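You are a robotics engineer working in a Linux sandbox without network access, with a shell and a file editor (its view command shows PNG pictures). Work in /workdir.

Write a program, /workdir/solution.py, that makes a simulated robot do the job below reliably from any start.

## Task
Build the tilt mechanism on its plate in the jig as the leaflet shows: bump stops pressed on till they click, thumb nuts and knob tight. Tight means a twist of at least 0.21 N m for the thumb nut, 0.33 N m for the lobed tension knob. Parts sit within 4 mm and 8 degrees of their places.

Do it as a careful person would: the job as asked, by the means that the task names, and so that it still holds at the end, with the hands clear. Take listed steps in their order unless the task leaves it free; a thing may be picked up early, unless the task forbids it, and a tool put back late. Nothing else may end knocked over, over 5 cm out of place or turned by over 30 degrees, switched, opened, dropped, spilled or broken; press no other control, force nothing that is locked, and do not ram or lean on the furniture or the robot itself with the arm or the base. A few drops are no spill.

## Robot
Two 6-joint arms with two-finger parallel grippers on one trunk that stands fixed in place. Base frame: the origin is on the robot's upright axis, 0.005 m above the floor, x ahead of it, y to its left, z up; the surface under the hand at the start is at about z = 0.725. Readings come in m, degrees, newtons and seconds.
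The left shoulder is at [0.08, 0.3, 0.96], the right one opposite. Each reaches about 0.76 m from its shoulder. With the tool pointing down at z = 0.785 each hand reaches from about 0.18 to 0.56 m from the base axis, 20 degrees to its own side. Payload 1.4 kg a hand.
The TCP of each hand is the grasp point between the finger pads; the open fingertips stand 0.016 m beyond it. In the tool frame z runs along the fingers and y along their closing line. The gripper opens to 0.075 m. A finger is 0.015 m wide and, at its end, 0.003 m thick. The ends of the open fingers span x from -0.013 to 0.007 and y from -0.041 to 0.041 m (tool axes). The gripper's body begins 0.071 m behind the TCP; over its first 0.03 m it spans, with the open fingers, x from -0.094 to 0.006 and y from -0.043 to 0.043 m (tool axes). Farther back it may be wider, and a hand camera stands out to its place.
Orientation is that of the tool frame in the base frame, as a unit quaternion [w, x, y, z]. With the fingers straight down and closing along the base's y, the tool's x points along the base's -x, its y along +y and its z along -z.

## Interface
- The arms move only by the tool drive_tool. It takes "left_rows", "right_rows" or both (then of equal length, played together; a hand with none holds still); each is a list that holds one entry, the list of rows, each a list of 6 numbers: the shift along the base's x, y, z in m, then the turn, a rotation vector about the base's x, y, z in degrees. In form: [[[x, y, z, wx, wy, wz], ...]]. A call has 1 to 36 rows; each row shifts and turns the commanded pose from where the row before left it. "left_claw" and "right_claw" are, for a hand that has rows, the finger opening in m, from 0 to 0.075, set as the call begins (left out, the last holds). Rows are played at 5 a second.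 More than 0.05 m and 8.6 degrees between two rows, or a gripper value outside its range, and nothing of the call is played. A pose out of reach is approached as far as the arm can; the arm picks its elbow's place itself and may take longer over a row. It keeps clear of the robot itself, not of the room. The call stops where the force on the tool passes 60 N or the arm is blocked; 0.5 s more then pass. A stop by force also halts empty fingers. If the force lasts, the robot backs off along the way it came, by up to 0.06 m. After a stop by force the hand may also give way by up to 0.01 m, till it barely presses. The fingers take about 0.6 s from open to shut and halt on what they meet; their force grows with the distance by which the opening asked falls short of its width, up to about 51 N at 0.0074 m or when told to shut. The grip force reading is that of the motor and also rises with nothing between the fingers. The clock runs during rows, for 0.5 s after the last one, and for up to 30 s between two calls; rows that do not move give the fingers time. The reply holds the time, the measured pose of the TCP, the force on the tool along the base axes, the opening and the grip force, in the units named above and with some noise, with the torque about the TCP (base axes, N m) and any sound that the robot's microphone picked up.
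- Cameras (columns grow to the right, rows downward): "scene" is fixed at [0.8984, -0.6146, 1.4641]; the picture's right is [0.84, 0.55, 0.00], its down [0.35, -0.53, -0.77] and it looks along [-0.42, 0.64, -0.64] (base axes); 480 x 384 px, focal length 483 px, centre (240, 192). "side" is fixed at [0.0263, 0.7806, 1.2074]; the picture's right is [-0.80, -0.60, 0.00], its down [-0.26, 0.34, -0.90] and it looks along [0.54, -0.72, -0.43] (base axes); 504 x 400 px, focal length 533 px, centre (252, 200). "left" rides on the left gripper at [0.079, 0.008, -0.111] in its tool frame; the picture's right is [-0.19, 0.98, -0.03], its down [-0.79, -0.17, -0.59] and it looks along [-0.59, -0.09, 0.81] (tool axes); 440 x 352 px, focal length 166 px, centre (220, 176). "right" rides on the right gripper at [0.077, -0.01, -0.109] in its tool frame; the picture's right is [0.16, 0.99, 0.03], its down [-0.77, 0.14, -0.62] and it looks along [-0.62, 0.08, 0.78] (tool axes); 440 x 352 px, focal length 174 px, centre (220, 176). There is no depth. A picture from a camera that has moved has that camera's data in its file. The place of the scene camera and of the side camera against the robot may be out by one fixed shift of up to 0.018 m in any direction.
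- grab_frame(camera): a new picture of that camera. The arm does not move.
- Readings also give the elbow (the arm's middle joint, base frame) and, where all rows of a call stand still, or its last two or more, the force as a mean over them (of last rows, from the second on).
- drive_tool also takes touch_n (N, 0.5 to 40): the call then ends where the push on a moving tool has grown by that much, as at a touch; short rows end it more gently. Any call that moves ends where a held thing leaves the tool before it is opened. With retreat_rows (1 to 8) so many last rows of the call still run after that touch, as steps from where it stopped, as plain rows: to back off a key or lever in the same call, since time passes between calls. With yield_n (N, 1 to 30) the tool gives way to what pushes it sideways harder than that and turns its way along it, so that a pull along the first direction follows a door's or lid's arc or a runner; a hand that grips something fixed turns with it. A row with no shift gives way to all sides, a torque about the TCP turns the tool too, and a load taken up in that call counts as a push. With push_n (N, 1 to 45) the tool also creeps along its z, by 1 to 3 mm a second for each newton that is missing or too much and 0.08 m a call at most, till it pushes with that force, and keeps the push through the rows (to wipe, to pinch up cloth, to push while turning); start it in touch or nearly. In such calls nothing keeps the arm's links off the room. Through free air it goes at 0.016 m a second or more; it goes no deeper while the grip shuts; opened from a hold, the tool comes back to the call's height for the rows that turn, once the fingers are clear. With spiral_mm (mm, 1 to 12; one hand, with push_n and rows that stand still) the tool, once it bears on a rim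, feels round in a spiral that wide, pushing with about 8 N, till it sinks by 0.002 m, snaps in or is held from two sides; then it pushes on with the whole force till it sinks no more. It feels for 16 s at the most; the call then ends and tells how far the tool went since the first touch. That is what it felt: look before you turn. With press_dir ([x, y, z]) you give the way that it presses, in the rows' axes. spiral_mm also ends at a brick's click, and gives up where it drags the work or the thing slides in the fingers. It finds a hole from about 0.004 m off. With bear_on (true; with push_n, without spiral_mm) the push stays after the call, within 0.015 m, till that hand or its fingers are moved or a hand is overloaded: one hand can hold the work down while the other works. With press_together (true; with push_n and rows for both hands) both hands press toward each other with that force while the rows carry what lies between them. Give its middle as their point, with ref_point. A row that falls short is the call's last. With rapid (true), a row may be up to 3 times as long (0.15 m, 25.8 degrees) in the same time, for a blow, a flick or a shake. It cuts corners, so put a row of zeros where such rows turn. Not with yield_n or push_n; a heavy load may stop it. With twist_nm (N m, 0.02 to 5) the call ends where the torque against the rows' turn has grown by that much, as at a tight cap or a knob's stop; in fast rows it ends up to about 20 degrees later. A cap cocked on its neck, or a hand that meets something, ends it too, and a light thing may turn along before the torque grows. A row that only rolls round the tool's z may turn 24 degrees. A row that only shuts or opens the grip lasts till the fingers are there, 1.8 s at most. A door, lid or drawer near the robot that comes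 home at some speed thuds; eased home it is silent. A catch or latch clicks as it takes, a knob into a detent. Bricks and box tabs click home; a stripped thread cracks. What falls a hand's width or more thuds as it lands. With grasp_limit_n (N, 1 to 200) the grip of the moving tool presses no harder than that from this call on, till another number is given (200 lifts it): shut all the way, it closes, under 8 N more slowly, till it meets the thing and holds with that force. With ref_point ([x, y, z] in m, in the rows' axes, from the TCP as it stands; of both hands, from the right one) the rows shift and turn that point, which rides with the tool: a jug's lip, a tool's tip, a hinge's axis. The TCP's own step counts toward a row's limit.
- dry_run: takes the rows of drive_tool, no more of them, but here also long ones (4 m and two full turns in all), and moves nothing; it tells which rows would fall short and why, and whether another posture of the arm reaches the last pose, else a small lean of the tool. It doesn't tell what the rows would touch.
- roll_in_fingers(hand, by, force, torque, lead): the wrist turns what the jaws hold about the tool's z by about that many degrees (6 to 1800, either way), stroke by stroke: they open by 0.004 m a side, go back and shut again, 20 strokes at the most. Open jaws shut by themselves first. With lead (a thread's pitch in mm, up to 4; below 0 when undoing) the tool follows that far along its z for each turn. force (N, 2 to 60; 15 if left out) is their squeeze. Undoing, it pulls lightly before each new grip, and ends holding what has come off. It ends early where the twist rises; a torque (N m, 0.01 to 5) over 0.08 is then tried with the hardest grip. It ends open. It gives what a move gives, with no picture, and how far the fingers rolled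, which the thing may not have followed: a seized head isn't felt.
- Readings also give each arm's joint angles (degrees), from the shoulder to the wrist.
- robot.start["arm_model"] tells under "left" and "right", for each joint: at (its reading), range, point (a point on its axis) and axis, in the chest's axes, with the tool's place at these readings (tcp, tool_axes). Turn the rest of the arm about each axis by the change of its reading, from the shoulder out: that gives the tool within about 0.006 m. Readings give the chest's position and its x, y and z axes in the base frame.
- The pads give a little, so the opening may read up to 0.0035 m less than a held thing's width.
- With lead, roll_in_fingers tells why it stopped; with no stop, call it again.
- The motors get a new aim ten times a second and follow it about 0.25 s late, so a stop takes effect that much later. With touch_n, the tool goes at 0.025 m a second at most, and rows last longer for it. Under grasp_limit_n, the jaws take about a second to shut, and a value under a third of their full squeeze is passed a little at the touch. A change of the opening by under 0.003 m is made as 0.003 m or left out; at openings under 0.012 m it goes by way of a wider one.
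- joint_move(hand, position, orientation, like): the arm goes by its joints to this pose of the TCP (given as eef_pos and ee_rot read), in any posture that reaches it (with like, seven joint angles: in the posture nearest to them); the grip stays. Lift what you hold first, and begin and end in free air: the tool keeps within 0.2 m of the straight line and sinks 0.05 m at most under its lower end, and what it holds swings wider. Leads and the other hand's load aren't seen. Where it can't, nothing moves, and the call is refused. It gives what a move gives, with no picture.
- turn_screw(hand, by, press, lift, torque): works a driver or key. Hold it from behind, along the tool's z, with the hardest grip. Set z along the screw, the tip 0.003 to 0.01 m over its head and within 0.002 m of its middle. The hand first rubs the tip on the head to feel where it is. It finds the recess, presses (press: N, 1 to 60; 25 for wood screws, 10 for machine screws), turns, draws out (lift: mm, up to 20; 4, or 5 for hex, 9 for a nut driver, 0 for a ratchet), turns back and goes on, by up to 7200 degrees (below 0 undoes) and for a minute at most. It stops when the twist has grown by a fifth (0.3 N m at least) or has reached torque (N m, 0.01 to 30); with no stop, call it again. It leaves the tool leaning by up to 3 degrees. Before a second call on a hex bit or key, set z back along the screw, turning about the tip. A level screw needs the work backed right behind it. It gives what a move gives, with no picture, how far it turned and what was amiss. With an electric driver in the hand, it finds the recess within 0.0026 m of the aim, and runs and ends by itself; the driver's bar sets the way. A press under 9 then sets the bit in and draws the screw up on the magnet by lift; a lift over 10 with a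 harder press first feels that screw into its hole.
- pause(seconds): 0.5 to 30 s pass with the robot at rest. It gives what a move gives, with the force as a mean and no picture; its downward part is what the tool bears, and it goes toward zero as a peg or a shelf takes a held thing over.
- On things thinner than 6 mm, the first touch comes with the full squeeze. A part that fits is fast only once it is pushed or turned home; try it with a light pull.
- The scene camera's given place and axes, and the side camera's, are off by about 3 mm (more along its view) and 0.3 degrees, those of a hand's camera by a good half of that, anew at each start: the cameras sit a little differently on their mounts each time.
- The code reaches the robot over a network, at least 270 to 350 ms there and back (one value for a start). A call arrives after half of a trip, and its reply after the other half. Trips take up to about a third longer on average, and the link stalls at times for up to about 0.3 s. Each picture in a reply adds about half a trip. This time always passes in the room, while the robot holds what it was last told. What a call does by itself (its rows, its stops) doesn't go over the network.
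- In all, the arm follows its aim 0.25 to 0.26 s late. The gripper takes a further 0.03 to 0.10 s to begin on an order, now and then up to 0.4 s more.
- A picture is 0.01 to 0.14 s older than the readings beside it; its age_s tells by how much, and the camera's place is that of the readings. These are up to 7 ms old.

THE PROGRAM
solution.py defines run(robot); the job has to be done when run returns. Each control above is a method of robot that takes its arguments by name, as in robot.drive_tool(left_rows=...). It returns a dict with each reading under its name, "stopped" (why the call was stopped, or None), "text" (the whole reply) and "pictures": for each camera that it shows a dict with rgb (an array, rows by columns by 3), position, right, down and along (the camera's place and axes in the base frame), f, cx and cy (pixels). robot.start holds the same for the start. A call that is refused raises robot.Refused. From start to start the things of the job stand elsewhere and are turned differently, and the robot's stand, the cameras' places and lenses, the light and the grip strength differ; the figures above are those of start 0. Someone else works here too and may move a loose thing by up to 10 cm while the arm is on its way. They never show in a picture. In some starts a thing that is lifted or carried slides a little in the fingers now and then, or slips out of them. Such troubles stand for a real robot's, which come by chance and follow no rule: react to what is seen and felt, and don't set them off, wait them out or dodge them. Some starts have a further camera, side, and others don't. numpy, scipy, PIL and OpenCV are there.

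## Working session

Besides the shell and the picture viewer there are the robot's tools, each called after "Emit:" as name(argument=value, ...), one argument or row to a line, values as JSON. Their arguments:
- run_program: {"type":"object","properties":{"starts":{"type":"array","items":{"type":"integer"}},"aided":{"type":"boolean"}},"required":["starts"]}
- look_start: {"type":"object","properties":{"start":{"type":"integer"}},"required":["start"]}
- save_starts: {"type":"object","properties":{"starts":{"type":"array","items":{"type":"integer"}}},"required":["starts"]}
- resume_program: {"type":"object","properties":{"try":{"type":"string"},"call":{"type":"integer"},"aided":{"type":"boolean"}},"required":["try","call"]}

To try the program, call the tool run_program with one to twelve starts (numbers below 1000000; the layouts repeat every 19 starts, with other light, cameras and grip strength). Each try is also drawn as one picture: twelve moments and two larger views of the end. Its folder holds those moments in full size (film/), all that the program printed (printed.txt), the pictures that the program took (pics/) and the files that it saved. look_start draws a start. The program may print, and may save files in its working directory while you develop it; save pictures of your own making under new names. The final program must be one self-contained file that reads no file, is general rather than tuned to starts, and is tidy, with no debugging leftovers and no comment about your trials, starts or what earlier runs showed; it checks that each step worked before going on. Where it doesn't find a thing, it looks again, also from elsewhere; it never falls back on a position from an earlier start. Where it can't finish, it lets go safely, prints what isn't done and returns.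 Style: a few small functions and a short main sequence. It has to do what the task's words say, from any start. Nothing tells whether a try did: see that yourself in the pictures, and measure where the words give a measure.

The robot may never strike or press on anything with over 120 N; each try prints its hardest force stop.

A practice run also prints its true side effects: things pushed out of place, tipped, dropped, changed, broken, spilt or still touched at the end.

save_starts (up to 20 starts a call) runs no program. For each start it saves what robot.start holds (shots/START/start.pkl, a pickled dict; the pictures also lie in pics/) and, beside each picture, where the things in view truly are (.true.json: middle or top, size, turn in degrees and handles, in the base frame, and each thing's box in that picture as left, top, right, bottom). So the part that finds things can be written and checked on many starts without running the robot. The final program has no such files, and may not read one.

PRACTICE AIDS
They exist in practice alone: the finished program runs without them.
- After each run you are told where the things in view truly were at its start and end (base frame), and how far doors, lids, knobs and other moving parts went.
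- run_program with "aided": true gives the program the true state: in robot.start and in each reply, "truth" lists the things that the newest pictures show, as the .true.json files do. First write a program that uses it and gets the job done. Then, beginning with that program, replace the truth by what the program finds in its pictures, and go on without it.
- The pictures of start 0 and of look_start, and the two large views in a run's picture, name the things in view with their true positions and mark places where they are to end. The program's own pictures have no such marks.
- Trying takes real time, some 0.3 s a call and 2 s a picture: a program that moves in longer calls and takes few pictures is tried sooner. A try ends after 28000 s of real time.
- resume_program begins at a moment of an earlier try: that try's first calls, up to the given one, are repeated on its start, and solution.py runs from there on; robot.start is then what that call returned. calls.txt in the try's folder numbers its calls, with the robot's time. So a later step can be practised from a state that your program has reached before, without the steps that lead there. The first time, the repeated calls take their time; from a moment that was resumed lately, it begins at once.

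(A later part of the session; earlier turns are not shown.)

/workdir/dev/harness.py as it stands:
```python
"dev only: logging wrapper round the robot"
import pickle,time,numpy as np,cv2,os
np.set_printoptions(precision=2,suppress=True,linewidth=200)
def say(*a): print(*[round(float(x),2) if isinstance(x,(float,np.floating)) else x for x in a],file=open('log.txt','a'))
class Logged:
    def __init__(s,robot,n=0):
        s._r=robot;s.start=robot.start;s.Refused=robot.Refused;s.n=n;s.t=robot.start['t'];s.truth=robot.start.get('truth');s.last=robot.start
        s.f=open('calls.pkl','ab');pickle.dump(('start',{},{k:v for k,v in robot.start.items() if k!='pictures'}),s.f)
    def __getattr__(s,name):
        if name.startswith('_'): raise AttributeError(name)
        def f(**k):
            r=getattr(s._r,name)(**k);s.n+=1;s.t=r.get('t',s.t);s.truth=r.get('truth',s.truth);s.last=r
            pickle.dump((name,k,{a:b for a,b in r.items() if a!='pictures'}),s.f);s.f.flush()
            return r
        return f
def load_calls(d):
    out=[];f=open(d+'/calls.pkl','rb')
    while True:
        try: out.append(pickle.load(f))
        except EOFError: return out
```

```bash
cd /workdir && cat src/k_fit.py src/l_job.py dev/main_013.py dev/exp.py dev/dry.py
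```

```text
from j_work import *
# ---------------------------------------------------------------- fitting

PECKS = plan_points(np.arange(-4, 4.1, 0.5), np.arange(-4, 4.1, 0.5), 0).reshape(-1, 3)


def height_over(hand, goal):
    return (hand.pose @ hand.hold)[2, 3] - goal[2, 3]


def pecks(bench, hand, goal, rim):
    """Set the held part on the rim of its seat again and again, each time where the way in is most likely to be."""
    odds = 1 / (2 + np.sum(PECKS ** 2, 1)) ** 2
    for attempt in range(12):
        if attempt % 3 == 0 or hand.gap < 3:
            feel_hold(bench, hand)
        tool = shift(PECKS[odds.argmax()]) @ goal @ inv(hand.hold)
        hand.home_in(raised(tool, rim + 3))
        hand.land(raised(tool, rim - 5))
        odds *= 1 - 0.8 * np.exp(-np.sum((PECKS - place_of(hand.pose @ hand.hold - goal))[:, :2] ** 2, 1) / 1.2)
        yield tool
        hand.go(raised(tool, rim + 7), speed=50)
    raise Failed(f"the {hand.part.kind.name} does not go on")


def sinks(hand, goal, height, force):
    """Whether the held part is below this height over its goal, if need be after a push."""
    if height_over(hand, goal) > height:
        hand.press(force)
    return height_over(hand, goal) < height


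def slide_on(bench, hand, seat, goal):
    """Get the held part over the rim of its seat and down to its goal."""
    for tool in pecks(bench, hand, goal, seat.rim):
        if sinks(hand, goal, seat.rim - 2.5, seat.force):
            if seat.kind is COVER:
                return lower_cover(bench, hand, seat)
            hand.land(raised(tool, -4), speed=30)
            if sinks(hand, goal, 2, seat.force):
                return None


def lower_cover(bench, hand, seat):
    """Swing the cover round the long stud till its other holes find their studs."""
    hand.land(raised(seat.pose @ inv(hand.hold), 20), speed=30)
    feel_hold(bench, hand)
    for angle in (0, 0.6, -0.6, 0, 1.2, -1.2, 1.8, -1.8):
        tool = shift([*LONG_STUD, 0]) @ turn(Z, angle) @ inv(shift([*LONG_STUD, 0])) @ seat.pose @ inv(hand.hold)
        hand.land(raised(tool, 18), speed=30)
        hand.land(raised(tool, 5))
        if sinks(hand, seat.pose, 9, seat.force):
            hand.land(raised(tool, -5), speed=30)
            if sinks(hand, seat.pose, 2, seat.force):
                return
    raise Failed("the cover does not go over the studs")


def click_home(bench, hand, seat):
    """Press a bump stop with the shut fingertips, harder and harder, till it clicks."""
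    top = raised(hand.pose, 0) @ shift(carry(inv(hand.pose), carry(seat.pose, 21 * Z)) - 16.5 * Z)
    hand.move(raised(top, 25), gap=0)
    hand.home_in(raised(top, 4))
    hand.land(raised(top, -4))
    for force in (20, 30, 40, 48):
        if "snap" not in hand.heard:
            hand.press(force)
    hand.go(raised(top, HOVER), speed=60)


def twist(hand, tools, force=0):
    """Turn the tool through these poses while it presses down; returns the torque that holds it back in the end."""
    path = paced(np.array([hand.aim] + [hand.belief.reading(hand.side, tool) for tool in tools]), 60)
    hand.follow(path, force * np.array([pressing(hand.side, row) for row in joint_angles(hand.side, np.array(path))]))
    return (joint_angles(hand.side, hand.order) - joint_angles(hand.side, hand.reading))[5] / GIVE[5]


def start_thread(bench, hand, seat, goal, tools):
    """Set the held nut or knob on its stud and turn it till it holds against a light pull."""
    for tool in pecks(bench, hand, goal, seat.rim):
        hand.press(seat.force)
        arc = tools @ inv(tools[0]) @ raised(tool, height_over(hand, goal) - 1.5)
        twist(hand, arc, 3)
        hand.land(arc[-1])
        low = height_over(hand, goal)
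        hand.land(raised(arc[-1], 11), speed=25)
        if height_over(hand, goal) < low + 4:
            return hand.go(raised(arc[-1], 1.5), speed=30)
        twist(hand, raised(arc[::-1], 11))


def tighten(bench, hand, seat, tools):
    """Turn a nut or knob down its thread, stroke by stroke, till it is tight."""
    width = seat.kind.size[0]
    for _ in range(40):
        hand.go(rest=2, gap=width + 11)
        twist(hand, tools[::-1])
        hand.home_in(tools[0], 2)
        hand.go(rest=3, gap=0)
        if _ % 3 == 0:
            bench.look(hand)
        for piece in np.array_split(tools[1:], len(tools) // 6):
            if twist(hand, piece) > 1.3 * TORQUES[seat.kind] + 0.08:
                return
    raise Failed(f"the {seat.kind.name} does not get tight")


def insert(bench, way, seat):
    """Put the held part on its seat and make it fast."""
    hand, part, goal = way.hand, way.hand.part, way.goal
    if part.kind in TORQUES:
        tools = stroke(hand, bench.ground(part), seat)
        tools = tools[:(len(tools) - 1) // 10 * 10 + 1] if part.kind is KNOB else tools
        goal = seat.pose @ turn(Z, heading_of((tools[0] @ hand.hold)[:3, 0]))
    bench.travel(hand, raised(goal @ inv(hand.hold), seat.rim + 12))
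    hand.heard = ""
    if part.kind in TORQUES:
        start_thread(bench, hand, seat, goal, tools)
        hand.part, part.pose = None, goal
        tighten(bench, hand, seat, tools)
    else:
        slide_on(bench, hand, seat, goal)
        for force in (15, 22) * (part.kind is STOP):
            if "snap" not in hand.heard:
                hand.press(force)
        feel_hold(bench, hand)
    let_go(hand, way.width)
    if part.kind is STOP and "snap" not in hand.heard:
        click_home(bench, hand, seat)
    part.fitted, part.pose = True, goal
    part.score, part.seen = settle(part.kind, goal, [bench.look(hand)], LEANING)
from k_fit import *
# ---------------------------------------------------------------- the job

STUD_HANDLE = Kind("long stud", MIRROR, 0, Shape([drum(8, 0, 99)]), [(None, 62 * Z, 8)], SPINS, [SPINS[:1]])


def move_part(bench, part, seat=None):
    """Make one move with a part, toward its seat or just to where it can stand; tells whether that worked."""
    way, last = plan(bench.hands, bench.ground(part), part, seat)
    if not way.hand:
        return False
    try:
        take(bench, way, part)
        if last and seat:
            insert(bench, way, seat)
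        else:
            set_aside(bench, way)
        return True
    except Failed:
        if way.hand.part:
            put_back(bench, way, part)
        return False


def put_back(bench, way, part):
    """Free the hand of a part that could not be fitted; one that has slipped out is to be looked for."""
    hand = way.hand
    if hand.gap > 3 and bench.cross(hand, raised(way.grasp, 15), exact=True):
        hand.go(raised(way.grasp, -1), speed=15)
    else:
        bench.parts.remove(part)
    let_go(hand, way.width)
    part.failures.append(way.grasp)


def in_lane(part):
    """Whether a part lies on the table between the jig and the robot."""
    return part.middle[0] < -120 and abs(part.middle[1]) < 500


def clear_lane(bench):
    """Stand up what would roll when the jig is pulled, and lift onto the jig what lies in its way."""
    for part in sorted(bench.parts, key=lambda part: abs(part.pose[2, 2]) < 0.5):
        for _ in range(6):
            if part in bench.parts and (in_lane(part) or part.kind.round and 20 < tilt_of(part.pose) < 160):
                move_part(bench, part)


def clear_seat(bench, seat):
    """Move loose parts that stand in the way of a seat."""
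    room = carry(seat.pose, seat.kind.shape.points)[:, :2]
    for part in list(bench.parts) * 3:
        if part in bench.parts and not part.fitted and part.kind is not seat.kind:
            if norm(carry(part.pose, part.kind.shape.points)[:, None, :2] - room, axis=-1).min() < 8:
                move_part(bench, part)


def fit(bench, seat):
    """Get a part onto its seat, in as many moves as it takes."""
    for _ in range(10):
        clear_seat(bench, seat)
        loose = [part for part in bench.parts if part.kind is seat.kind and not part.fitted]
        if not loose:
            bench.survey()
            continue
        part = min(loose, key=lambda part: norm(part.middle - place_of(seat.pose)))
        move_part(bench, part, seat)
        if part.fitted:
            return part, step_between(part.pose, part.seen)
    raise Failed(f"a {seat.kind.name} could not be fitted")


def draw_jig_near(bench):
    """Pull the jig to where the hands can work upright on it, then ease it off what it has pushed along."""
    clear_lane(bench)
    slide_jig(bench, Part(STUD_HANDLE, shift([*LONG_STUD, 0])), [(372, 0)] * any(map(in_lane, bench.parts)) + [(398, 0)])
    bench.ghosts = []


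def return_jig(bench):
    covers = [part for part in bench.parts if part.kind is COVER and part.fitted]
    slide_jig(bench, (covers + [Part(STUD_HANDLE, shift([*LONG_STUD, 0]))])[0], [place_of(bench.home)[:2]])
import sys;sys.path.insert(0,'/workdir/dev')
from exp import *
def run(robot):
    B=begin(robot);limit(2300)
    try:
        B.survey();checkpoint(B,'survey')
        draw_jig_near(B)
        B.survey();checkpoint(B,'pulled')
        for i,seat in enumerate(SEATS):
            if which()>=19 and i<7: continue
            fit(B,seat);checkpoint(B,'s%d'%i)
        return_jig(B)
        for h in B.hands: B.park(h)
    except BaseException: say(traceback.format_exc())
"dev only: tracing, checkpoints"
import os;os.environ['OMP_NUM_THREADS']=os.environ['OPENBLAS_NUM_THREADS']='1'
import sys,glob,time,copyreg,functools,traceback,resource;sys.path[:0]=['/workdir/src','/workdir/dev']
import importlib
MODS=[importlib.import_module(os.path.basename(f)[:-3]) for f in sorted(glob.glob('/workdir/src/*.py'))]
globals().update({k:v for k,v in vars(MODS[-1]).items() if not k.startswith('__')})
from harness import *
cv2.setNumThreads(1)
BYNAME={k.name:k for k in vars(MODS[-1]).values() if isinstance(k,Kind)}
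def kind_named(n): return BYNAME[n]
copyreg.pickle(Kind,lambda k:(kind_named,(k.name,)))
G=dict(robot=None,bench=None,depth=0,stack=[])
def short(x):
    if isinstance(x,Part): return '%s%s t%.0f h%.0f s%.2f'%(x.kind.name.split()[-1],x.middle.round(1),tilt_of(x.pose),heading_of(x.pose[:3,2 if 20<tilt_of(x.pose)<160 else 0]),x.score)
    if isinstance(x,Way): return 'Way(none)' if not x.hand else 'Way(%s c%.1f w%.0f at%s lean%.0f hd%.0f%s)'%(x.hand.side,x.cost,x.width,place_of(x.grasp).round(),lean_of(x.grasp)*-np.sign(x.grasp[2,0]+1e-9),heading_of(x.grasp[:3,1])-90,'' if x.goal is None else ' ->%s t%.0f'%(place_of(x.goal).round(),tilt_of(x.goal)))
    if isinstance(x,Seat): return 'Seat(%s %s)'%(x.kind.name,place_of(x.pose))
    if isinstance(x,Kind): return x.name
    if isinstance(x,Hand): return x.side
    if isinstance(x,np.ndarray): return '%s t%.1f'%(place_of(x).round(1),tilt_of(x)) if x.shape==(4,4) else str(x.round(2)) if x.size<8 else ''
    if isinstance(x,(float,np.floating)): return '%.2f'%x
    if isinstance(x,(tuple,list)): return '('+' '.join(map(short,x))+')' if len(x)<5 else ''
    return '' if isinstance(x,(Bench,View,Ground,Search)) else str(x)
def log(*a): say('%4d %5.0f '%(G['robot'].n,G['robot'].t)+' '*G['depth']+' '.join(map(short,a)))
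def wrap(f,name,entry=True):
    @functools.wraps(f)
    def g(*a,**k):
        if entry: log('>',name,*a)
        G['depth']+=1;G['stack'].append(name)
        try: r=f(*a,**k)
        except Failed as e: log('! FAILED',name,e);raise
        finally: G['depth']-=1;G['stack'].pop()
        if r is not None and not isinstance(r,View): log('<',name,r)
        return r
    return g
def patch(name,g):
    for m in MODS:
        if name in vars(m): setattr(m,name,g)
    globals()[name]=g
for n,f in list(vars(MODS[-1]).items()):
    if callable(f) and getattr(f,'__module__','')[:2] in('j_','k_','l_') and not isinstance(f,type) and type(f).__name__=='function' and n not in('centred','in_lane','height_over','run','pecks','sinks','clear_seat','twist','feel_hold','find_under'): patch(n,wrap(f,n))
for n in('plan','locate','twist','feel_hold','find_under'): patch(n,wrap(globals()[n],n,False))
_look=Hand.look
def look(h,*a,**k):
    v=_look(h,*a,**k);B=G['bench']
    pickle.dump(dict(n=h.robot.n,side=h.side,pose=v.pose,tool=h.pose,gap=h.gap,agree=v.agree,jig=h.belief.mean[:5].copy(),tag='/'.join(G['stack']),miss=v.miss,t=h.robot.t,
                     part=h.part and h.part.kind.name,hold=h.hold,parts=[(p.kind.name,p.pose,p.fitted) for p in B.parts] if B else []),open('views.pkl','ab'))
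    if 'survey' not in G['stack']: log('look',v.agree,v.miss)
    return v
Hand.look=look
_follow=Hand.follow
def follow(h,path,lead=0,gap=None,**k):
    goal=h.belief.tool(h.side,path[-1]);who=sys._getframe(1)
    name=who.f_code.co_name+('%g'%who.f_locals['force'] if who.f_code.co_name=='press' else '')
    try: return _follow(h,path,lead,gap,**k)
    finally:
        if 'survey' not in G['stack'] or h.reply['stopped']:
            log(h.side[0],name,'%dr'%len(path),place_of(h.pose).round(1),'err',step_between(goal,h.pose).round(1),'F',h.read('force').round(),'gap %.1f'%h.gap,
                *(['Tz %.2f'%h.read('ft_torque')[2]] if name=='twist' else []),
                *(['part',h.pose@h.hold] if h.part else []),k or '',(h.reply['stopped'] or '')[:150],*[l for l in h.reply['text'].split('\n') if not l.startswith(('left','right','stops so','t:','chest','truth','stopped'))])
Hand.follow=follow
_survey=wrap(Bench.survey,'survey')
def survey(B,*a):
    _survey(B,*a);log('jig',B.belief.mean[:5])
    for p in B.parts:
        if not p.fitted: log('  found',p)
Bench.survey=survey
def which(): return int(os.getcwd().split('start')[-1])
def checkpoint(B,tag,**more):
    r=G['robot']
    for h in B.hands: h.robot=None;h.outlines={}
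    pickle.dump((B,r.n,more),open('ck_%s.pkl'%tag,'wb'))
    for h in B.hands: h.robot=r
    log('== checkpoint',tag,'cpu %.0f rss %d'%(time.process_time(),resource.getrusage(resource.RUSAGE_SELF).ru_maxrss/1000))
def begin(robot,ck=None):
    n=0
    if ck: B,n,more=pickle.load(open('/workdir/runs/'+ck+'.pkl','rb'))
    G['robot']=r=Logged(robot,n)
    if ck:
        for h in B.hands: h.robot=r
    else: B=Bench(r)
    G['bench']=B
    return B
class TimeUp(BaseException): pass
def limit(seconds):
    t0=os.path.getmtime('calls.pkl');f=Hand.follow
    def stop(*a,**k):
        if os.path.getmtime('calls.pkl')-t0>seconds: raise TimeUp()
        return take_(*a,**k)
    take_=Hand.take;Hand.take=stop
"a kinematic stand-in for the robot to catch crashes and refused rows before a real run"
import sys,pickle,os;sys.path[:0]=['/workdir/src','/workdir/dev','/workdir']
from i_bench import *
class Dry:
    class Refused(Exception): pass
    def __init__(s,i):
        s.start=pickle.load(open(f'/workdir/shots/{i}/start.pkl','rb'));s.T={};s.M={};s.g={};s.t=0
        for h in('left','right'):
            w,x,y,z=s.start[h+'_ee_rot'];T=shift(1e3*np.array(s.start[h+'_eef_pos']));T[:3,:3]=Rotation.from_quat([x,y,z,w]).as_matrix();s.T[h]=T;s.M[h]=inv(T)@camera_pose(s.start['pictures'][h]);s.g[h]=.075
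    def reply(s):
        r=dict(s.start,t=s.t,stopped=None,text='')
        for h,T in s.T.items(): r[h+'_eef_pos']=place_of(T)/1e3;r[h+'_ee_rot']=np.roll(Rotation.from_matrix(T[:3,:3]).as_quat(),1);r[h+'_gripper_width']=s.g[h]
        return r
    def drive_tool(s,**k):
        for h in s.T:
            for r in k.get(h+'_rows',[[]])[0]:
                r=np.array(r);assert norm(r[:3])<=.05 and norm(r[3:])<=8.6,r
                s.T[h]=stepped(s.T[h],r*[1e3,1e3,1e3,1,1,1]);s.t+=.2;q=joint_angles(h,s.T[h])
                if np.minimum(q-JOINT_LOW,JOINT_HIGH-q).min()<-2: print('limit',h,q.round(),place_of(s.T[h]).round())
            s.g[h]=k.get(h+'_claw',s.g[h]) or getattr(s,'w',0)
        s.t+=.85;return s.reply()
    def dry_run(s,**k): return dict(text="")
    def pause(s,seconds): s.t+=seconds;return s.reply()
    def grab_frame(s,camera):
        p=dict(s.start['pictures'][camera]);s.t+=.5
        if camera in s.T:
            C=s.T[camera]@s.M[camera];p.update(position=place_of(C)/1e3,right=C[:3,0],down=C[:3,1],along=C[:3,2],rgb=p['rgb']*0+128)
        return {'pictures':{camera:p}}
if __name__=='__main__':
    d=f'/workdir/tmp/dry_start{sys.argv[1]}';i=int(sys.argv[1])%19;os.system(f'rm -rf {d};mkdir -p {d}');os.chdir(d)
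    import solution,exp
    D=[pickle.load(open(f'/workdir/tmp/parts_{t}.pkl','rb'))[i] for t in('survey','survey2')]
    def search(B,views):
        j,L=D[int(B.belief.mean[0]<450)]
        if B.belief.mean[0]>450: B.belief.mean[:5]=j
        for n,p in L:
            k=exp.BYNAME[n]
            if sum(q.kind is k for q in B.parts)<sum(s.kind is k for s in SEATS): B.parts.append(Part(k,p))
    Bench.search=search;loc=exp.locate;tk=exp.take;R=Dry(i)
    exp.patch('locate',lambda p,v,*a:(loc(p,v,*a),(.6,p.pose))[1]);st=exp.settle;exp.patch('settle',lambda k,p,v,*a:(st(k,p,v,*a),(.6,p))[1])
    def take(B,way,part):
        R.w=way.width*B.belief.size/1e3;return tk(B,way,part)
    exp.patch('take',take);solution.take=take
    pk=exp.pecks;tw=exp.twist;cnt=[0]
    def pecks(*a): yield next(pk(*a))
    def twist(*a): cnt[0]+=1;return tw(*a)+(cnt[0]%17==0)
    exp.patch('pecks',pecks);exp.patch('twist',twist)
    solution.run(R)
```

View /workdir/start0/pics/000_scene.png

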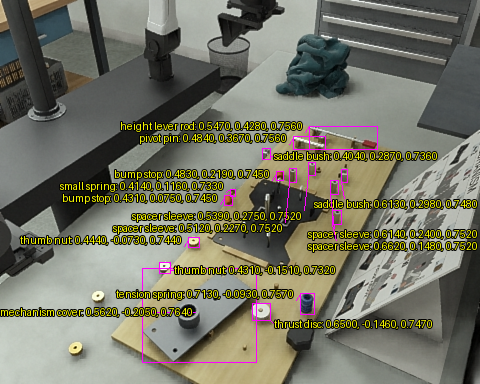

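```bash
cd /workdir && cat dev/harness.py dev/sm dev/lg dev/tw dev/cr dev/fe.py dev/data.py; ls runs | tr '\n' ' '; df -h . | tail -1; du -sh runs
```

```text
"dev only: logging wrapper round the robot"
import pickle,time,numpy as np,cv2,os
np.set_printoptions(precision=2,suppress=True,linewidth=200)
def say(*a): print(*[round(float(x),2) if isinstance(x,(float,np.floating)) else x for x in a],file=open('log.txt','a'))
class Logged:
    def __init__(s,robot,n=0):
        s._r=robot;s.start=robot.start;s.Refused=robot.Refused;s.n=n;s.t=robot.start['t'];s.truth=robot.start.get('truth');s.last=robot.start
        s.f=open('calls.pkl','ab');pickle.dump(('start',{},{k:v for k,v in robot.start.items() if k!='pictures'}),s.f)
    def __getattr__(s,name):
        if name.startswith('_'): raise AttributeError(name)
        def f(**k):
            r=getattr(s._r,name)(**k);s.n+=1;s.t=r.get('t',s.t);s.truth=r.get('truth',s.truth);s.last=r
            pickle.dump((name,k,{a:b for a,b in r.items() if a!='pictures'}),s.f);s.f.flush()
            return r
        return f
def load_calls(d):
    out=[];f=open(d+'/calls.pkl','rb')
    while True:
        try: out.append(pickle.load(f))
        except EOFError: return out
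#!/usr/bin/env python3
"summary of runs: sm 013 [starts]"
import sys,glob,re
for d in sorted(glob.glob(f'/workdir/runs/{sys.argv[1]}_*'),key=lambda d:int(re.findall(r'start(\d+)',d)[0])):
    if sys.argv[2:] and re.findall(r'start(\d+)',d)[0] not in sys.argv[2:]: continue
    o=[];last=None;L=open(d+'/log.txt').read().strip().split('\n')
    for l in L:
        w=l.split()
        if 'checkpoint' in l and w[0].isdigit(): o.append(f'{w[4]}@{w[0]}');cpu=' '.join(w[5:])
        elif 'FAILED' in l and (w[0],w[5:])!=last: o.append(f'[{w[0]} '+' '.join(w[6:])+']');last=w[0],w[5:]
        elif '> survey' in l: o.append('S')
        elif '> set_aside' in l: o.append('a')
        elif 'Way(none)' in l and o[-1:]!=['NONE']: o.append('NONE')
        elif 'left the tool' in l: o.append(f'SLIP@{w[0]}')
        elif 'thud' in l or 'crack' in l: o.append(f'{w[-1].upper()}@{w[0]}')
    print(d.split('/')[-1],' '.join(o),'|',cpu,'|',L[-1][:100],'\n')
#!/bin/bash
# lg run from to : compact log
awk -v a=$2 -v b=$3 '$1>=a && $1<=b' /workdir/runs/$1/log.txt | grep -v -E "> feel_hold|in_lane|checkp${4:+|$4}" | sed -E 's/ +/ /g; s/\[ /[/g; s/-0\. /0 /g; s/([0-9])\. /\1 /g; s/\.\]/]/g; s/ \]/]/g' | cut -c1-${W:-190}
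#!/usr/bin/env python3
import sys,re
for d in sys.argv[1:]:
    on=False
    for l in open(f'/workdir/runs/{d}/log.txt'):
        w=l.replace('[',' ').replace(']',' ').split()
        if len(w)<5: continue
        if '> start_thread' in l: print('\n',d,w[0],' '.join(w[4:10]),end=': ');on=1
        if not on: continue
        if '> tighten' in l: on=2;print('\n    T',end=' ')
        if on==1 and 'part' in w and w[3][:4] in('land','twis','pres'): i=w.index('part');print(w[3][0],','.join(w[i+1:i+4]),end='; ')
        if on==2 and w[3]=='twist' and w[2]!='<': z=w[7];op=float(w[w.index('gap')+1])
        if on==2 and w[2:4]==['<','twist']: print('|z%s'%z if float(w[4])<.1 and op>27 and op<38 or op>50 else '%d'%(100*float(w[4])),end=' ')
        if '< fit' in l: print('=>',l[l.index('s0'):].strip());on=0
#!/usr/bin/env python3
"cr RUN x,y,z half K n1 n2 ... : crops round a jig point (or 'h' = held part / tool tip), with model marks if M=1"
import sys;sys.path.insert(0,'/workdir/dev')
from data import *
run,p,half,K=sys.argv[1:5];ns=[]
for a in sys.argv[5:]:
    ns+=list(range(int(a.split('-')[0]),int(a.split('-')[-1])+1))
V=load_views('/workdir/runs/'+run,lambda d:d['n'] in ns);ims=[]
for v in V:
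    P=carry(v.tool,[0,0,14]) if p=='h' else np.array(eval(p),float)
    marks=[]
    if os.environ.get('M'):
        for n,pose,fit in v.parts: marks.append((BYNAME[n].shape.edges(pose[None],v)[1],(0,255,0) if fit else (0,255,255)))
        marks.append((JIG_OUTLINE[0],(255,0,255)))
    ims.append(label(crop(v,P,int(half),int(K),marks=marks),'%d %s'%(v.n,v.tag.split('/')[-1])))
mont(ims,'/workdir/tmp/a.png',min(len(ims),max(1,1500//(2*int(half)*int(K)))),1)
"finder evaluation on saved surveys: fe.py RUNGLOB"
import sys;sys.path.insert(0,'/workdir/dev')
from data import *
import h_find,i_bench,time
from multiprocessing import Pool
def surveys(run):
    V=load_views(run,lambda d:'survey' in d['tag']);S=[]
    for v in V:
        if not S or v.n-S[-1][-1].n>6 or len(S[-1])>=2*len(i_bench.STATIONS): S.append([])
        S[-1].append(v)
    balance(S[0])
    for v in V: v.hand=[w for w in S[0] if w.side==v.side][0].hand
    return S
def bench_for(V,first):
    B=object.__new__(i_bench.Bench);B.belief=Belief();B.parts=[];B.ghosts=[];B.belief.mean[:5]=first[-1].jig;B.home=B.belief.to_base(np.eye(4));B.belief.mean[:5]=V[-1].jig
    for n,p,f in getattr(V[-1],'parts',[]):
        if f: q=Part(BYNAME[n],p);q.fitted=True;B.parts.append(q)
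    return B
def one(run):
    S=surveys(run);out=[]
    for V in S[:int(os.environ.get('N',2))]:
        B=bench_for(V,S[0]);T=true_parts(V) if V[0].truth else None;C={};ap=h_find.apart
        def apart(kind,found,parts):
            l=kind.least_score;kind.least_score=.1;C[kind]=ap(kind,found,parts);kind.least_score=l
            return ap(kind,found,parts)
        h_find.apart=apart;t=time.time();B.search(V);h_find.apart=ap;o=[];st=[]
        for k in KINDS:
            if k not in C: continue
            got=[p for p in B.parts if p.kind is k]
            if T is None:
                o.append(k.name.split()[-1]+':'+','.join('%d'%(100*p.score) for p in got)+'|'+','.join('%d'%(100*p.score) for p in C[k][len(got):][:1])+'MISSING'*(len(got)<COUNT[k]));continue
            tr=[t for t in T if t['name']==k.name];ok=lambda p:any(norm(p.middle-t['mid'])<(14 if k in(LEVER,COVER) else 9) for t in tr)
            st+=[(k.name,p.score,ok(p)) for p in C[k] if ok(p) or len(tr)==COUNT[k]]
            for t_ in tr:
                m=[p for p in got if norm(p.middle-t_['mid'])<(14 if k in(LEVER,COVER) else 9)]
                if not m: o.append('MISS %s%s t%d %s'%(k.name,t_['mid'].round(),t_['tilt'],['%.2f'%p.score for p in C[k] if norm(p.middle-t_['mid'])<12]))
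                elif k not in(PIN,) and min(abs(tilt_of(m[0].pose)-t_['tilt']),abs(180-tilt_of(m[0].pose)-t_['tilt']) if k.reversible else 999)>8: o.append('TILT %s%s t%d seen %d s%.2f'%(k.name,t_['mid'].round(),t_['tilt'],tilt_of(m[0].pose),m[0].score))
            o+=['FALSE %s%s t%d %.2f'%(k.name,p.middle.round(),tilt_of(p.pose),p.score) for p in got if not ok(p) and len(tr)==COUNT[k]]
        out.append(('%s@%d %ds '%(run[5:],V[-1].n,time.time()-t)+'; '.join(o),st))
    return out
if __name__=='__main__':
    st=[]
    for out in Pool(2).imap(one,sorted(r for g in sys.argv[1:] for r in glob.glob('runs/'+g))):
        for l,s in out:
            st+=s
            if len(l.split())>2: print(l)
    for k in KINDS:
        t=sorted(s for n,s,ok in st if n==k.name and ok);f=sorted(s for n,s,ok in st if n==k.name and not ok)
        if t: print('%-17s'%k.name,k.least_score,'true',np.array(t[:6]),'med %.2f'%np.median(t),'false',np.array(f[::-1][:8]))
import os;os.environ['OMP_NUM_THREADS']=os.environ['OPENBLAS_NUM_THREADS']='1'
import sys,glob,pickle;sys.path[:0]=['/workdir/src','/workdir/dev','/workdir']
from h_find import *
from harness import load_calls
from mont import mont
import util
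np.set_printoptions(precision=2,suppress=True,linewidth=200)
KINDS=EASIEST_FIRST;BYNAME={k.name:k for k in KINDS};COUNT={k:sum(s.kind is k for s in SEATS) for k in KINDS}
def load_views(run,want=lambda d:True):
    log=load_calls(run);fs=sorted((f for f in glob.glob(run+'/pics/*.png') if '/000_' not in f),key=lambda f:int(f.split('/')[-1].split('_')[0]))
    files=dict(zip([n for n,l in enumerate(log) if l[0]=='grab_frame'],fs));out=[];f=open(run+'/views.pkl','rb')
    while True:
        try: d=pickle.load(f)
        except EOFError: return out
        if not want(d): continue
        v=View(util.loadpic(files[d['n']]),d['pose']);v.__dict__.update(d);v.truth=log[d['n']][2].get('truth');v.file=files[d['n']];s=d['jig'][4]
        out.append(v.without([carry(d['tool'],so/s) for so in fingers_shown(d['gap']*s)]))
def things(views):
    "distinct true things seen in these views, latest first"
    out=[]
    for v in views[::-1]:
        for t in v.truth or []:
            if not any(t['name']==o['name'] and norm(np.subtract(t['centre'],o['centre']))<.012 for o in out): out.append(t)
    return out
LEVER_MID=np.array([29,353.3,19.5])
def true_frame(T,s):
    N={t['name']:t for t in T};lv=N['height lever rod'];c=1e3*np.array(lv['centre']);yaw=(lv['yaw']+90+90)%180-90
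    if 'thrust disc' in N:
        y=heading_of(c-1e3*np.array(N['thrust disc']['centre']))-heading_of(LEVER_MID-[92,-235,0])
        if abs(y-yaw)<1.2: yaw=y
    return shift(c)@turn(Z,yaw)@shift(-LEVER_MID*s)
def true_parts(views):
    T=things(views);s=views[-1].jig[4];J=true_frame(T,s)
    return [dict(t,mid=carry(inv(J),1e3*np.array(t['centre']))/s,yawj=t['yaw']-turn_of(J)[2]) for t in T]
def crop(v,p,half=30,K=4,flip=True,marks=()):
    c=v.project(np.asarray(p,float));M=np.float32([[K,0,(half-c[0])*K],[0,K,(half-c[1])*K]])
    im=cv2.warpAffine(np.uint8(v.rgb[...,::-1]),M,(2*half*K,)*2,flags=cv2.INTER_CUBIC)
    for pts,col in marks:
        for q in (v.project(pts)-c+half)*K: cv2.circle(im,tuple((q*8).round().astype(int)),4,col,-1,cv2.LINE_AA,3)
    return im[::-1,::-1].copy() if flip else im
def label(im,t): cv2.putText(im,str(t),(2,11),0,.4,(0,0,0),3);cv2.putText(im,str(t),(2,11),0,.4,(0,255,255));return im
def balance(V):
    for side in('left','right'):
        P=plan_points(np.arange(-230,-150,10.),np.arange(-400,400,10.),TABLE).reshape(-1,3)
        w=np.median(np.concatenate([sample(v.rgb,v.project(P))[v.shows(v.project(P))&(v.depth(P)>30)] for v in V if v.side==side]),0)
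        for v in V:
            if v.side==side: v.hand=type('H',(),dict(white=w))
    return V
STARTS=[0,3,4,5,7,8,9,10,13,14,16,18]
003_start0 004_start0 005_start0 005_start13 005_start16 005_start3 005_start7 005_start9 006_start3 007_start0 007_start1 007_start3 008_start2 008_start4 008_start5 009_start1 009_start2 009_start5 009_start6 010_start0 010_start10 010_start13 010_start14 010_start16 010_start18 010_start3 010_start4 010_start5 010_start7 010_start8 010_start9 011_start0 011_start1 011_start10 011_start18 011_start4 011_start5 011_start7 012_start0 012_start1 012_start2 012_start3 012_start4 012_start5 013_start0 013_start10 013_start18 013_start21 013_start25 013_start27 013_start3 013_start30 013_start4 013_start7 014_start7 /dev/vda        252G  2.2G   80G   3% /
543M	runs
```

```bash
cd /workdir && dev/sm 013 | cut -c1-260 | head -120
```

```text
013_start0 S survey@54 [56 thumb nut is not where it was] a a a [112 bump stop is not where it was] [115 small spring lies otherwise than thought] a S pulled@206 [208 bump stop lies otherwise than thought] NONE [208 bump stop could not be fitted] | cpu 59 rss 

013_start3 S survey@54 a a a a S pulled@198 s0@222 s1@249 s2@278 a s3@320 s4@342 s5@365 a s6@404 s7@426 s8@449 s9@476 s10@497 s11@523 s12@571 s13@669 | cpu 76 rss 278 | exp.TimeUp 

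013_start4 S survey@54 a a a a a S pulled@210 s0@241 s1@263 s2@286 s3@308 s4@330 s5@413 a [517 height lever rod does not go on] s6@614 s7@634 s8@657 | cpu 87 rss 295 | exp.TimeUp 

013_start7 S survey@54 a a a a a a [162 bump stop lies otherwise than thought] NONE S pulled@245 s0@279 a s1@329 s2@350 a s3@424 s4@445 NONE [445 small spring could not be fitted] | cpu 80 rss 279 | a_geometry.Failed: a small spring could not be fitted 

013_start10 S survey@54 a a a a a S pulled@213 s0@235 s1@256 s2@279 a a a a a a a a a a [457 saddle bush could not be fitted] | cpu 64 rss 292 | a_geometry.Failed: a saddle bush could not be fitted 

013_start18 S survey@54 a a a a a a NONE S pulled@246 s0@303 s1@330 s2@363 s3@387 s4@408 s5@430 s6@452 s7@496 s8@526 s9@554 [557 spacer sleeve is not where it was] S NONE [610 spacer sleeve could not be fitted] | cpu 81 rss 274 | a_geometry.Failed: a spacer sl

013_start21 S survey@54 a a [96 bump stop is not between the fingers] [105 bump stop is not between the fingers] [113 bump stop is not between the fingers] [122 bump stop is not between the fingers] [130 bump stop is not between the fingers] [139 bump stop is 

013_start25 S survey@54 a [82 bump stop is not between the fingers] [92 bump stop is not between the fingers] [100 bump stop is not between the fingers] [108 bump stop is not between the fingers] [118 bump stop is not between the fingers] [126 bump stop is not

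013_start27 S survey@54 a [81 bump stop is not between the fingers] [91 bump stop is not between the fingers] NONE S pulled@167 s7@187 s8@209 s9@290 s10@315 s11@342 s12@408 s13@459 | cpu 73 rss 289 | exp.TimeUp 

013_start30 S survey@54 a a a NONE S pulled@179 s7@200 s8@221 s9@243 s10@270 S S S S S S S S S S [800 mechanism cover could not be fitted] | cpu 65 rss 271 | a_geometry.Failed: a mechanism cover could not be fitted 
```

```bash
cd /workdir && dev/lg 013_start27 342 408 | head -130
```

```text
 342 719 look 143 [0.14 0.43 -0.11 -0.01 0.08 0.03]
 342 719 < move_part True
 342 719 < fit (cover[0 4 49] t0 h0 s0.77 [0.62 0.71 -0.53 -0.21 -0.02 -0.01])
 342 719 > fit Seat(thumb nut [28 88 38])
 342 719 > move_part nut[-115.7 -60.3 6.1] t2 h-1 s0.79 Seat(thumb nut [28 88 38])
 342 719 < plan (Way(left c0.3 w22 at[-116 -60 19] lean-0 hd-24 ->[28 88 38] t0) True)
 342 719 > take Way(left c0.3 w22 at[-116 -60 19] lean-0 hd-24 ->[28 88 38] t0) nut[-115.7 -60.3 6.1] t2 h-1 s0.79
 343 726 r cross 27r [-17.3 -469.5 203.9] err [1.6 -3.1 4.7 -1.1 -1 0.1] F [5 -2 1] gap 62.3 
 344 731 l glide 22r [-113.1 -60.7 58.8] err [2.6 -0.3 0.2 -0.2 -0.2 0] F [0 -1 -0] gap 45.7 
 345 731 look 124 [0.16 1.11 0.53 -0.04 0.08 -0.32]
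 345 731 < locate (0.73 [-115.7 -59.4 -0.5] t1.0)
 346 735 l glide 10r [-115.1 -60.3 25.7] err [0.6 -0.6 1.1 0.1 -0.1 0.1] F [-2 1 0] gap 45.7 
 347 735 look 100 [0.82 0.04 0.27 -0.04 0.02 0.12]
 348 738 l glide 7r [-115.7 -59.5 17.6] err [-0.3 0 -1 0 0.1 0.1] F [-1 2 0] gap 45.7 
 349 740 l go 5r [-115.4 -59.6 19.1] err [0.2 0 0.6 0 0.2 0.2] F [-1 1 0] gap 20.3 
 350 740 look 91 [0.47 0.25 0.04 -0.01 0.06 -0.04]
 350 740 < feel_hold (0.58 0.56 [-0.18 -0.13 0.03 -0.05 1.41 0])
 351 743 l glide 11r [-114.7 -59.7 44.3] err [0.4 -0.3 0.3 -0.2 -0.1 0] F [0 -1 0] gap 20.3 part [-114.7 -59.9 25.1] t0.8 
 351 743 > insert Way(left c0.3 w22 at[-116 -60 19] lean-0 hd-24 ->[28 88 38] t0) Seat(thumb nut [28 88 38])
 352 750 l glide 27r [25.9 86.9 78.4] err [-2 -0.7 0.2 0.2 0.3 -0.1] F [3 -2 -0] gap 20.3 part [25.8 87.4 59.2] t0.4 
 352 750 > start_thread left Seat(thumb nut [28 88 38]) [28 88 38] t0.0 
 353 750 look 118 [0.75 0.92 0.14 0.01 0.11 0.09]
 353 750 < feel_hold (0.47 0.37 [0.02 -0.05 0.54 0 0.56 0])
 354 752 l glide 7r [26.3 86.4 68.2] err [-1.6 -1.1 -1.5 0.1 0.3 0] F [-5 4 -1] gap 20.3 part [26.3 87 48.5] t0.3 
 355 755 l glide 7r [28.3 87.3 71.4] err [0.4 -0.2 1.7 0.1 -0.1 0] F [-1 0 -1] gap 20.3 part [28.5 87.8 51.7] t0.2 
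 356 757 l glide 7r [27.5 86.8 69.1] err [-0.3 -0.7 -0.7 -0.1 0.3 0] F [-7 3 -0] gap 20.3 part [27.6 87.3 49.3] t0.3 
 357 760 l land 9r [27 86.8 64] err [-0.9 -0.6 2.2 0 0.2 0] F [-8 5 -0] gap 20.3 part [27 87.4 44.2] t0.2 
 358 763 l press5 11r [27.1 87.3 64] err [-0.8 -0.1 2.2 -0.2 -0.1 0] F [-2 2 0] gap 20.3 part [27.3 87.8 44.2] t0.2 
 359 770 l twist 33r [28.3 87.8 62.5] err [-0.2 -0.4 0 0 0.1 0.3] F [1 -2 4] gap 20.3 Tz 0.05 part [27.8 87.6 42.7] t0.1 
 359 770 < twist 0.14
 360 772 l land 4r [28.4 88.5 63.2] err [-0.1 0.2 0.7 0 0 -0.1] F [-2 1 -1] gap 20.3 part [27.9 88.2 43.4] t0.0 
 361 774 l land 8r [27.7 88.8 63.9] err [-0.8 0.5 -9.6 -0.2 0.4 -0.2] F [-1 1 -3] gap 20.3 part [27.1 88.5 44.1] t0.5 
 362 776 l go 3r [28.4 88.5 63.5] err [0 0.2 -0.4 -0.2 0.3 -0.2] F [-1 0 0] gap 20.3 part [27.9 88.1 43.8] t0.4 
 362 776 < start_thread True
 362 776 > tighten left Seat(thumb nut [28 88 38]) 
 363 777 l go 3r [29.1 88.1 64] err [0.6 -0.2 0 -0.3 0.1 -0.1] F [-1 1 -1] gap 32.1 
 364 785 l twist 33r [27.8 88 55.8] err [-0.2 0 -1.2 0 0.3 0.1] F [4 -2 -1] gap 32.1 Tz -0.08 
 364 785 < twist 0.11
 365 787 l glide 7r [29.3 88.2 57.5] err [1.3 0.2 0.5 0 -0.2 0.1] F [-2 1 -0] gap 32.1 
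 366 789 l go 4r [28.4 87.8 57.4] err [0.4 -0.2 0.4 0.1 0.1 0.1] F [2 -1 1] gap 20.8 
 367 789 look 114 [-0.54 0.31 0.39 0.03 0.03 0.07]
 368 792 l twist 8r [27.9 88.1 57.7] err [-0.1 0.1 0.7 0.1 -0.1 0.7] F [0 1 1] gap 20.7 Tz 0.03 
 368 792 < twist 0.24
 369 794 l twist 8r [28 88.1 57.7] err [0 0.1 0.7 0 -0.1 0.6] F [-2 2 0] gap 20.3 Tz 0.07 
 369 794 < twist 0.20
 370 796 l twist 7r [28.2 88.4 57.7] err [0.2 0.4 0.7 -0.2 0 0.7] F [-4 2 -1] gap 20.3 Tz 0.05 
 370 796 < twist 0.19
 371 799 l twist 7r [29 87.6 57.7] err [1 -0.4 0.7 -0.1 0 0.7] F [6 -5 1] gap 20.3 Tz 0.07 
 371 799 < twist 0.21
 372 801 l twist 7r [29.2 88.2 57.2] err [1.2 0.2 0.2 -0.3 0.1 0.3] F [2 -3 1] gap 20.3 Tz 0.06 
 372 801 < twist 0.12
 373 803 l twist 7r [29 88.6 56.9] err [1 0.6 -0.1 0 0.2 0.4] F [2 -2 0] gap 20.3 Tz 0.08 
 373 803 < twist 0.15
 374 805 l go 3r [28.4 88.5 56.1] err [0.4 0.5 -0.9 -0.2 0.2 0.2] F [1 -1 0] gap 33.2 
 375 812 l twist 33r [27.4 88.7 55.6] err [-0.6 0.7 -1.4 -0.1 0.1 0.1] F [8 -2 0] gap 33.2 Tz -0.12 
 375 812 < twist 0.09
 376 815 l glide 7r [28.9 87.1 58.4] err [0.9 -0.9 1.4 -0.1 0 0.2] F [-1 0 1] gap 33.2 
 377 816 l go 4r [28.5 87.5 58.4] err [0.5 -0.5 1.4 -0.2 -0.2 0.2] F [2 -2 0] gap 20.3 
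 378 819 l twist 8r [27.5 89 57.8] err [-0.5 1 0.8 -0.4 0 0.5] F [-2 0 3] gap 20.3 Tz 0.07 
 378 819 < twist 0.17
 379 821 l twist 8r [26.8 88.4 58.3] err [-1.2 0.4 1.3 -0.2 0.1 0.8] F [-2 2 0] gap 20.3 Tz 0.08 
 379 821 < twist 0.24
 380 824 l twist 7r [27.9 90.4 58.4] err [-0.1 2.4 1.4 -0.2 0.1 0.9] F [4 -3 2] gap 20.3 Tz 0.07 
 380 824 < twist 0.22
 381 826 l twist 7r [27.9 89.5 58.2] err [-0.1 1.5 1.2 -0.1 0.1 0.8] F [-1 1 1] gap 20.3 Tz 0.07 
 381 826 < twist 0.22
 382 828 l twist 7r [29 89.5 58] err [1 1.5 1 -0.3 -0.1 0.3] F [3 -2 1] gap 20.3 Tz 0.09 
 382 828 < twist 0.12
 383 830 l twist 7r [29.4 88 58.1] err [1.4 0 1.1 0 -0.4 0.1] F [8 -5 -1] gap 20.3 Tz 0.08 
 383 830 < twist 0.13
 384 832 l go 3r [29.1 88.6 57] err [1.1 0.6 0 -0.5 -0.1 0.2] F [1 0 0] gap 32.8 
 385 840 l twist 33r [26.9 87.8 55.7] err [-1.1 -0.2 -1.3 -0.1 0.3 -0.2] F [3 -1 -1] gap 32.8 Tz -0.05 
 385 840 < twist 0.07
 386 842 l glide 7r [27.2 88.4 57.5] err [-0.8 0.4 0.5 0 -0.2 -0.1] F [2 -1 0] gap 32.8 
 387 843 l go 4r [27.8 88.4 57.5] err [-0.2 0.4 0.5 0 -0.3 -0.1] F [-1 1 0] gap 20.0 
 388 846 l twist 8r [28.4 89.2 57.5] err [0.4 1.2 0.5 -0.2 0.1 0.6] F [-4 1 -1] gap 20.0 Tz 0.08 
 388 846 < twist 0.18
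 389 848 l twist 8r [28.5 88.2 57.7] err [0.5 0.2 0.7 -0.2 -0.1 0.9] F [3 -2 0] gap 20.0 Tz 0.03 
 389 848 < twist 0.24
 390 851 l twist 7r [29 88.5 57.5] err [1 0.5 0.5 -0.2 0.1 0.9] F [4 -2 -0] gap 20.0 Tz 0.07 
 390 851 < twist 0.24
 391 853 l twist 7r [29.4 88.4 57.3] err [1.4 0.4 0.3 -0.1 0.1 0.9] F [3 -2 2] gap 19.6 Tz 0.10 
 391 853 < twist 0.24
 392 855 l twist 7r [29.3 88.6 57.2] err [1.3 0.6 0.2 -0.3 0.2 0.7] F [2 -3 0] gap 19.6 Tz 0.06 
 392 855 < twist 0.19
 393 857 l twist 7r [28.7 87.7 56.6] err [0.7 -0.3 -0.4 0 0 0.4] F [-5 4 1] gap 19.6 Tz 0.08 
 393 857 < twist 0.20
 394 859 l go 3r [29.2 88.5 57] err [1.2 0.5 0 0.1 0.1 0.2] F [1 -1 0] gap 32.5 
 395 866 l twist 33r [28.6 87 55.1] err [0.6 -1 -1.9 -0.2 0.4 0.2] F [-2 0 -0] gap 32.5 Tz -0.10 
 395 866 < twist 0.14
 396 869 l glide 7r [28 88.2 55.8] err [0 0.2 -1.2 0.1 0.2 0.4] F [-7 3 -0] gap 32.5 
 397 870 l go 4r [28 88.3 56.1] err [0 0.3 -0.9 0.1 0.2 0.2] F [0 2 -1] gap 19.6 
 398 870 look 117 [-0.6 -0.12 0.52 0.03 -0.05 0.08]
 399 873 l twist 8r [28.4 88.9 56.3] err [0.4 0.9 -0.7 0.1 -0.1 0.1] F [3 -2 1] gap 19.6 Tz 0.09 
 399 873 < twist 0.18
 400 876 l twist 8r [28.6 88.3 56.2] err [0.6 0.3 -0.8 0 0 0.5] F [3 -2 -1] gap 19.6 Tz 0.04 
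 400 876 < twist 0.24
 401 878 l twist 7r [29.3 89.9 56.2] err [1.3 1.9 -0.8 0.2 0 0.6] F [6 -5 1] gap 19.6 Tz 0.06 
 401 878 < twist 0.24
 402 880 l twist 7r [29.5 88.4 55.9] err [1.5 0.4 -1.1 0.1 -0.1 0.6] F [1 -2 0] gap 19.6 Tz 0.05 
 402 880 < twist 0.26
 403 882 l twist 7r [29.5 88.4 55.7] err [1.5 0.4 -1.3 0 0.2 1.7] F [1 -1 1] gap 19.6 Tz 0.16 
 403 882 < twist 0.45
 403 882 > let_go left 22
 404 884 l go 1r [29.4 89.4 55.2] err [-0.1 1.1 0.5 -0.1 -0.1 0.2] F [-8 5 0] gap 19.6 
 405 885 l go 3r [30.1 88.3 56.5] err [0.6 -0.1 1.7 0 0 0.2] F [-2 2 -1] gap 29.8 
 406 888 l land 9r [31.6 88.9 79.5] err [2.1 0.5 -1.2 -0.4 0.1 0] F [-2 2 0] gap 29.8 
 407 889 l go 1r [30.5 88.9 91.3] err [1 0.5 -4.4 -0.1 0.6 0.1] F [1 0 -1] gap 45.7 
 408 889 look 97 [-1.07 -0.44 0.06 0.06 0 0.1]
 408 889 < move_part True
 408 889 < fit (nut[28 88 44.5] t0 h131 s0.65 [0.02 -1.7 1.65 -2.55 -0.65 0.28])
 408 889 > fit Seat(thumb nut [-28 88 38])
 408 889 > move_part nut[-109 -152.8 6.5] t1 h-1 s0.82 Seat(thumb nut [-28 88 38])
 408 889 < plan (Way(left c0.3 w22 at[-109 -153 19] lean-0 hd-84 ->[-28 88 38] t0) True)
 408 889 > take Way(left c0.3 w22 at[-109 -153 19] lean-0 hd-84 ->[-28 88 38] t0) nut[-109 -152.8 6.5] t1 h-1 s0.82
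```

```bash
cd /workdir && dev/tw 013_start3 013_start27 013_start21 013_start25 | cut -c1-900
```

```text
 013_start3 536 left Seat(thumb nut 28. 88. 38.: l 27.5,87.8,44.9; p 28.5,87.9,45.2; t 27.7,87.7,44.1; l 27.7,87.8,44.2; l 27.5,88.6,45.2; 
    T |z55.3 13 12 12 14 -1 6 |z54.9 17 31 30 39 => s0.64 [ 0.07 -0.69  3.59 -0.37 -1.18 -2.38])

 013_start3 583 left Seat(thumb nut -28. 88. 38.: l -28.3,86.9,44.7; p -27.3,88.3,45.1; t -27.1,89.2,44.2; l -27.7,88.3,44.3; l -28.1,90.2,44.8; 
    T |z55.3 10 17 13 8 8 10 |z56.7 15 16 12 15 10 6 |z56.2 19 21 17 7 0 3 |z56. 13 21 13 17 8 13 |z55.9 19 14 13 16 8 7 |z55.3 25 22 18 12 6 10 |z55.2 25 25 46 => s0.57 [ 0.23 -0.08  0.73 -0.06 -1.2   2.52])

 013_start3 681 right Seat(thumb nut 28. -80. 38.: l 28.5,-80.,44.2; p 27.9,-80.7,44.2; t 27.9,-80.7,44.2; 
 013_start27 352 left Seat(thumb nut 28. 88. 38.: l 27.,87.4,44.2; p 27.3,87.8,44.2; t 27.8,87.6,42.7; l 27.9,88.2,43.4; l 27.1,88.5,44.1; 
    T 11 24 20 19 21 12 15 |z55.6 17 24 22 22 12 13 |z55.7 18 24 24 24 19 20 14 18 24 24 26 45 => s0.65 [ 0.02 -1.7   1.65 -2.55 -0.65  0.28])

 013_start27 417 left Seat(thumb nut -28. 88. 38.: l -28.4,87.6,44.5; p -28.,88.6,44.6; t -27.8,88.1,43.4; l -28.,89.1,43.6; l -28.7,87.3,44.4; 
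    T 15 30 24 30 22 22 23 19 23 31 30 22 28 30 17 37 => s0.61 [1.27 1.88 1.07 1.68 0.54 2.46])

 013_start27 471 right Seat(thumb nut 28. -80. 38.: l 28.4,-80.2,45.9; p 28.5,-79.4,46.4; t 27.9,-79.5,45.5; l 27.8,-79.3,45.7; l 27.3,-80.1,45.7; 
    T |z57.2 19 9 7 |z54.9 18 12 16 |z57.2 13 18 18 |z56.8 17 15 13 |z55.1 21 17 19 |z54.9 22 22 22 |z56.1 17 23 24 13 26 22 27 14 21 23 26 15 26 24 27 19 28 33 28 16 32 28 28 19 31 30 37 
 013_start21 418 left Seat(thumb nut 28. 88. 38.: l 30.2,85.7,46.4; p 30.8,84.5,46.7; t 28.6,87.3,43.5; l 28.7,87.2,43.8; l 28.3,88.6,44.9; 
    T |z56.8 5 15 15 6 9 4 |z55.6 1 13 9 11 13 9 |z55.6 7 6 7 6 5 6 |z55.2 0 4 8 9 3 8 |z55.9 16 8 8 6 7 -4 |z55.7 2 3 6 3 -7 -1 |z55.8 0 2 4 3 -5 2 |z55.4 0 0 -3 -2 -5 2 |z55.5 -1 -4 4 -3 -8 0 |z55.9 1 62 => s0.54 [ 0.88 -0.55 -0.32 -1.1  -1.96 -3.96])

 013_start21 543 right Seat(thumb nut -28. 88. 38.: l -25.4,90.6,47.3; p -25.1,90.3,47.3; t -29.2,88.2,47.1; l -27.7,89.7,47.8; l -27.9,87.6,55.6; t -29.2,87.8,53.9; l -25.,90.3,47.5; p -24.3,90.1,47.2; t -27.6,87.3,43.8; l -28.2,88.2,44.1; l -28.3,86.6,44.4; 
    T |z57. 6 12 11 4 2 12 |z54.5 9 17 16 15 1 11 |z54.9 13 20 12 16 9 5 |z55.4 27 19 18 17 1 11 |z54.6 16 16 16 19 14 12 |z55.4 13 15 21 23 16 20 10 15 24 20 15 
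 013_start25 427 left Seat(thumb nut 28. 88. 38.: l 28.9,86.9,46.1; p 28.5,86.4,45.6; t 31.6,90.6,45.2; l 30.6,89.4,45.6; l 26.8,88.1,51.9; t 26.6,89.,52.8; l 28.3,88.,45.3; p 27.8,88.8,41.7; t 26.1,87.2,40.5; l 27.6,88.3,41.3; l 26.4,88.8,41.7; 
    T 10 19 15 16 17 15 13 |z55.3 22 20 17 19 12 18 15 18 20 18 14 20 19 12 9 15 18 17 18 25 10 26 25 14 21 22 16 |z54.7 20 19 21 19 24 28 |z54.6 23 17 21 21 30 74 => s0.68 [-0.26 -0.05  0.43 -1.66  1.06 -0.06])

 013_start25 535 right Seat(thumb nut -28. 88. 38.: l -28.9,87.6,43.2; p -28.4,86.9,43.1; t -28.8,88.8,41.5; l -28.7,89.1,42.4; l -28.1,88.3,43.5; 
    T |z55. 9 10 |z58.2 28 14 |z55.8 17 34 |z57.1 6 2 |z56.3 7 12 |z53.3 12 16 |z54.1 10 12 |z55.4 
```

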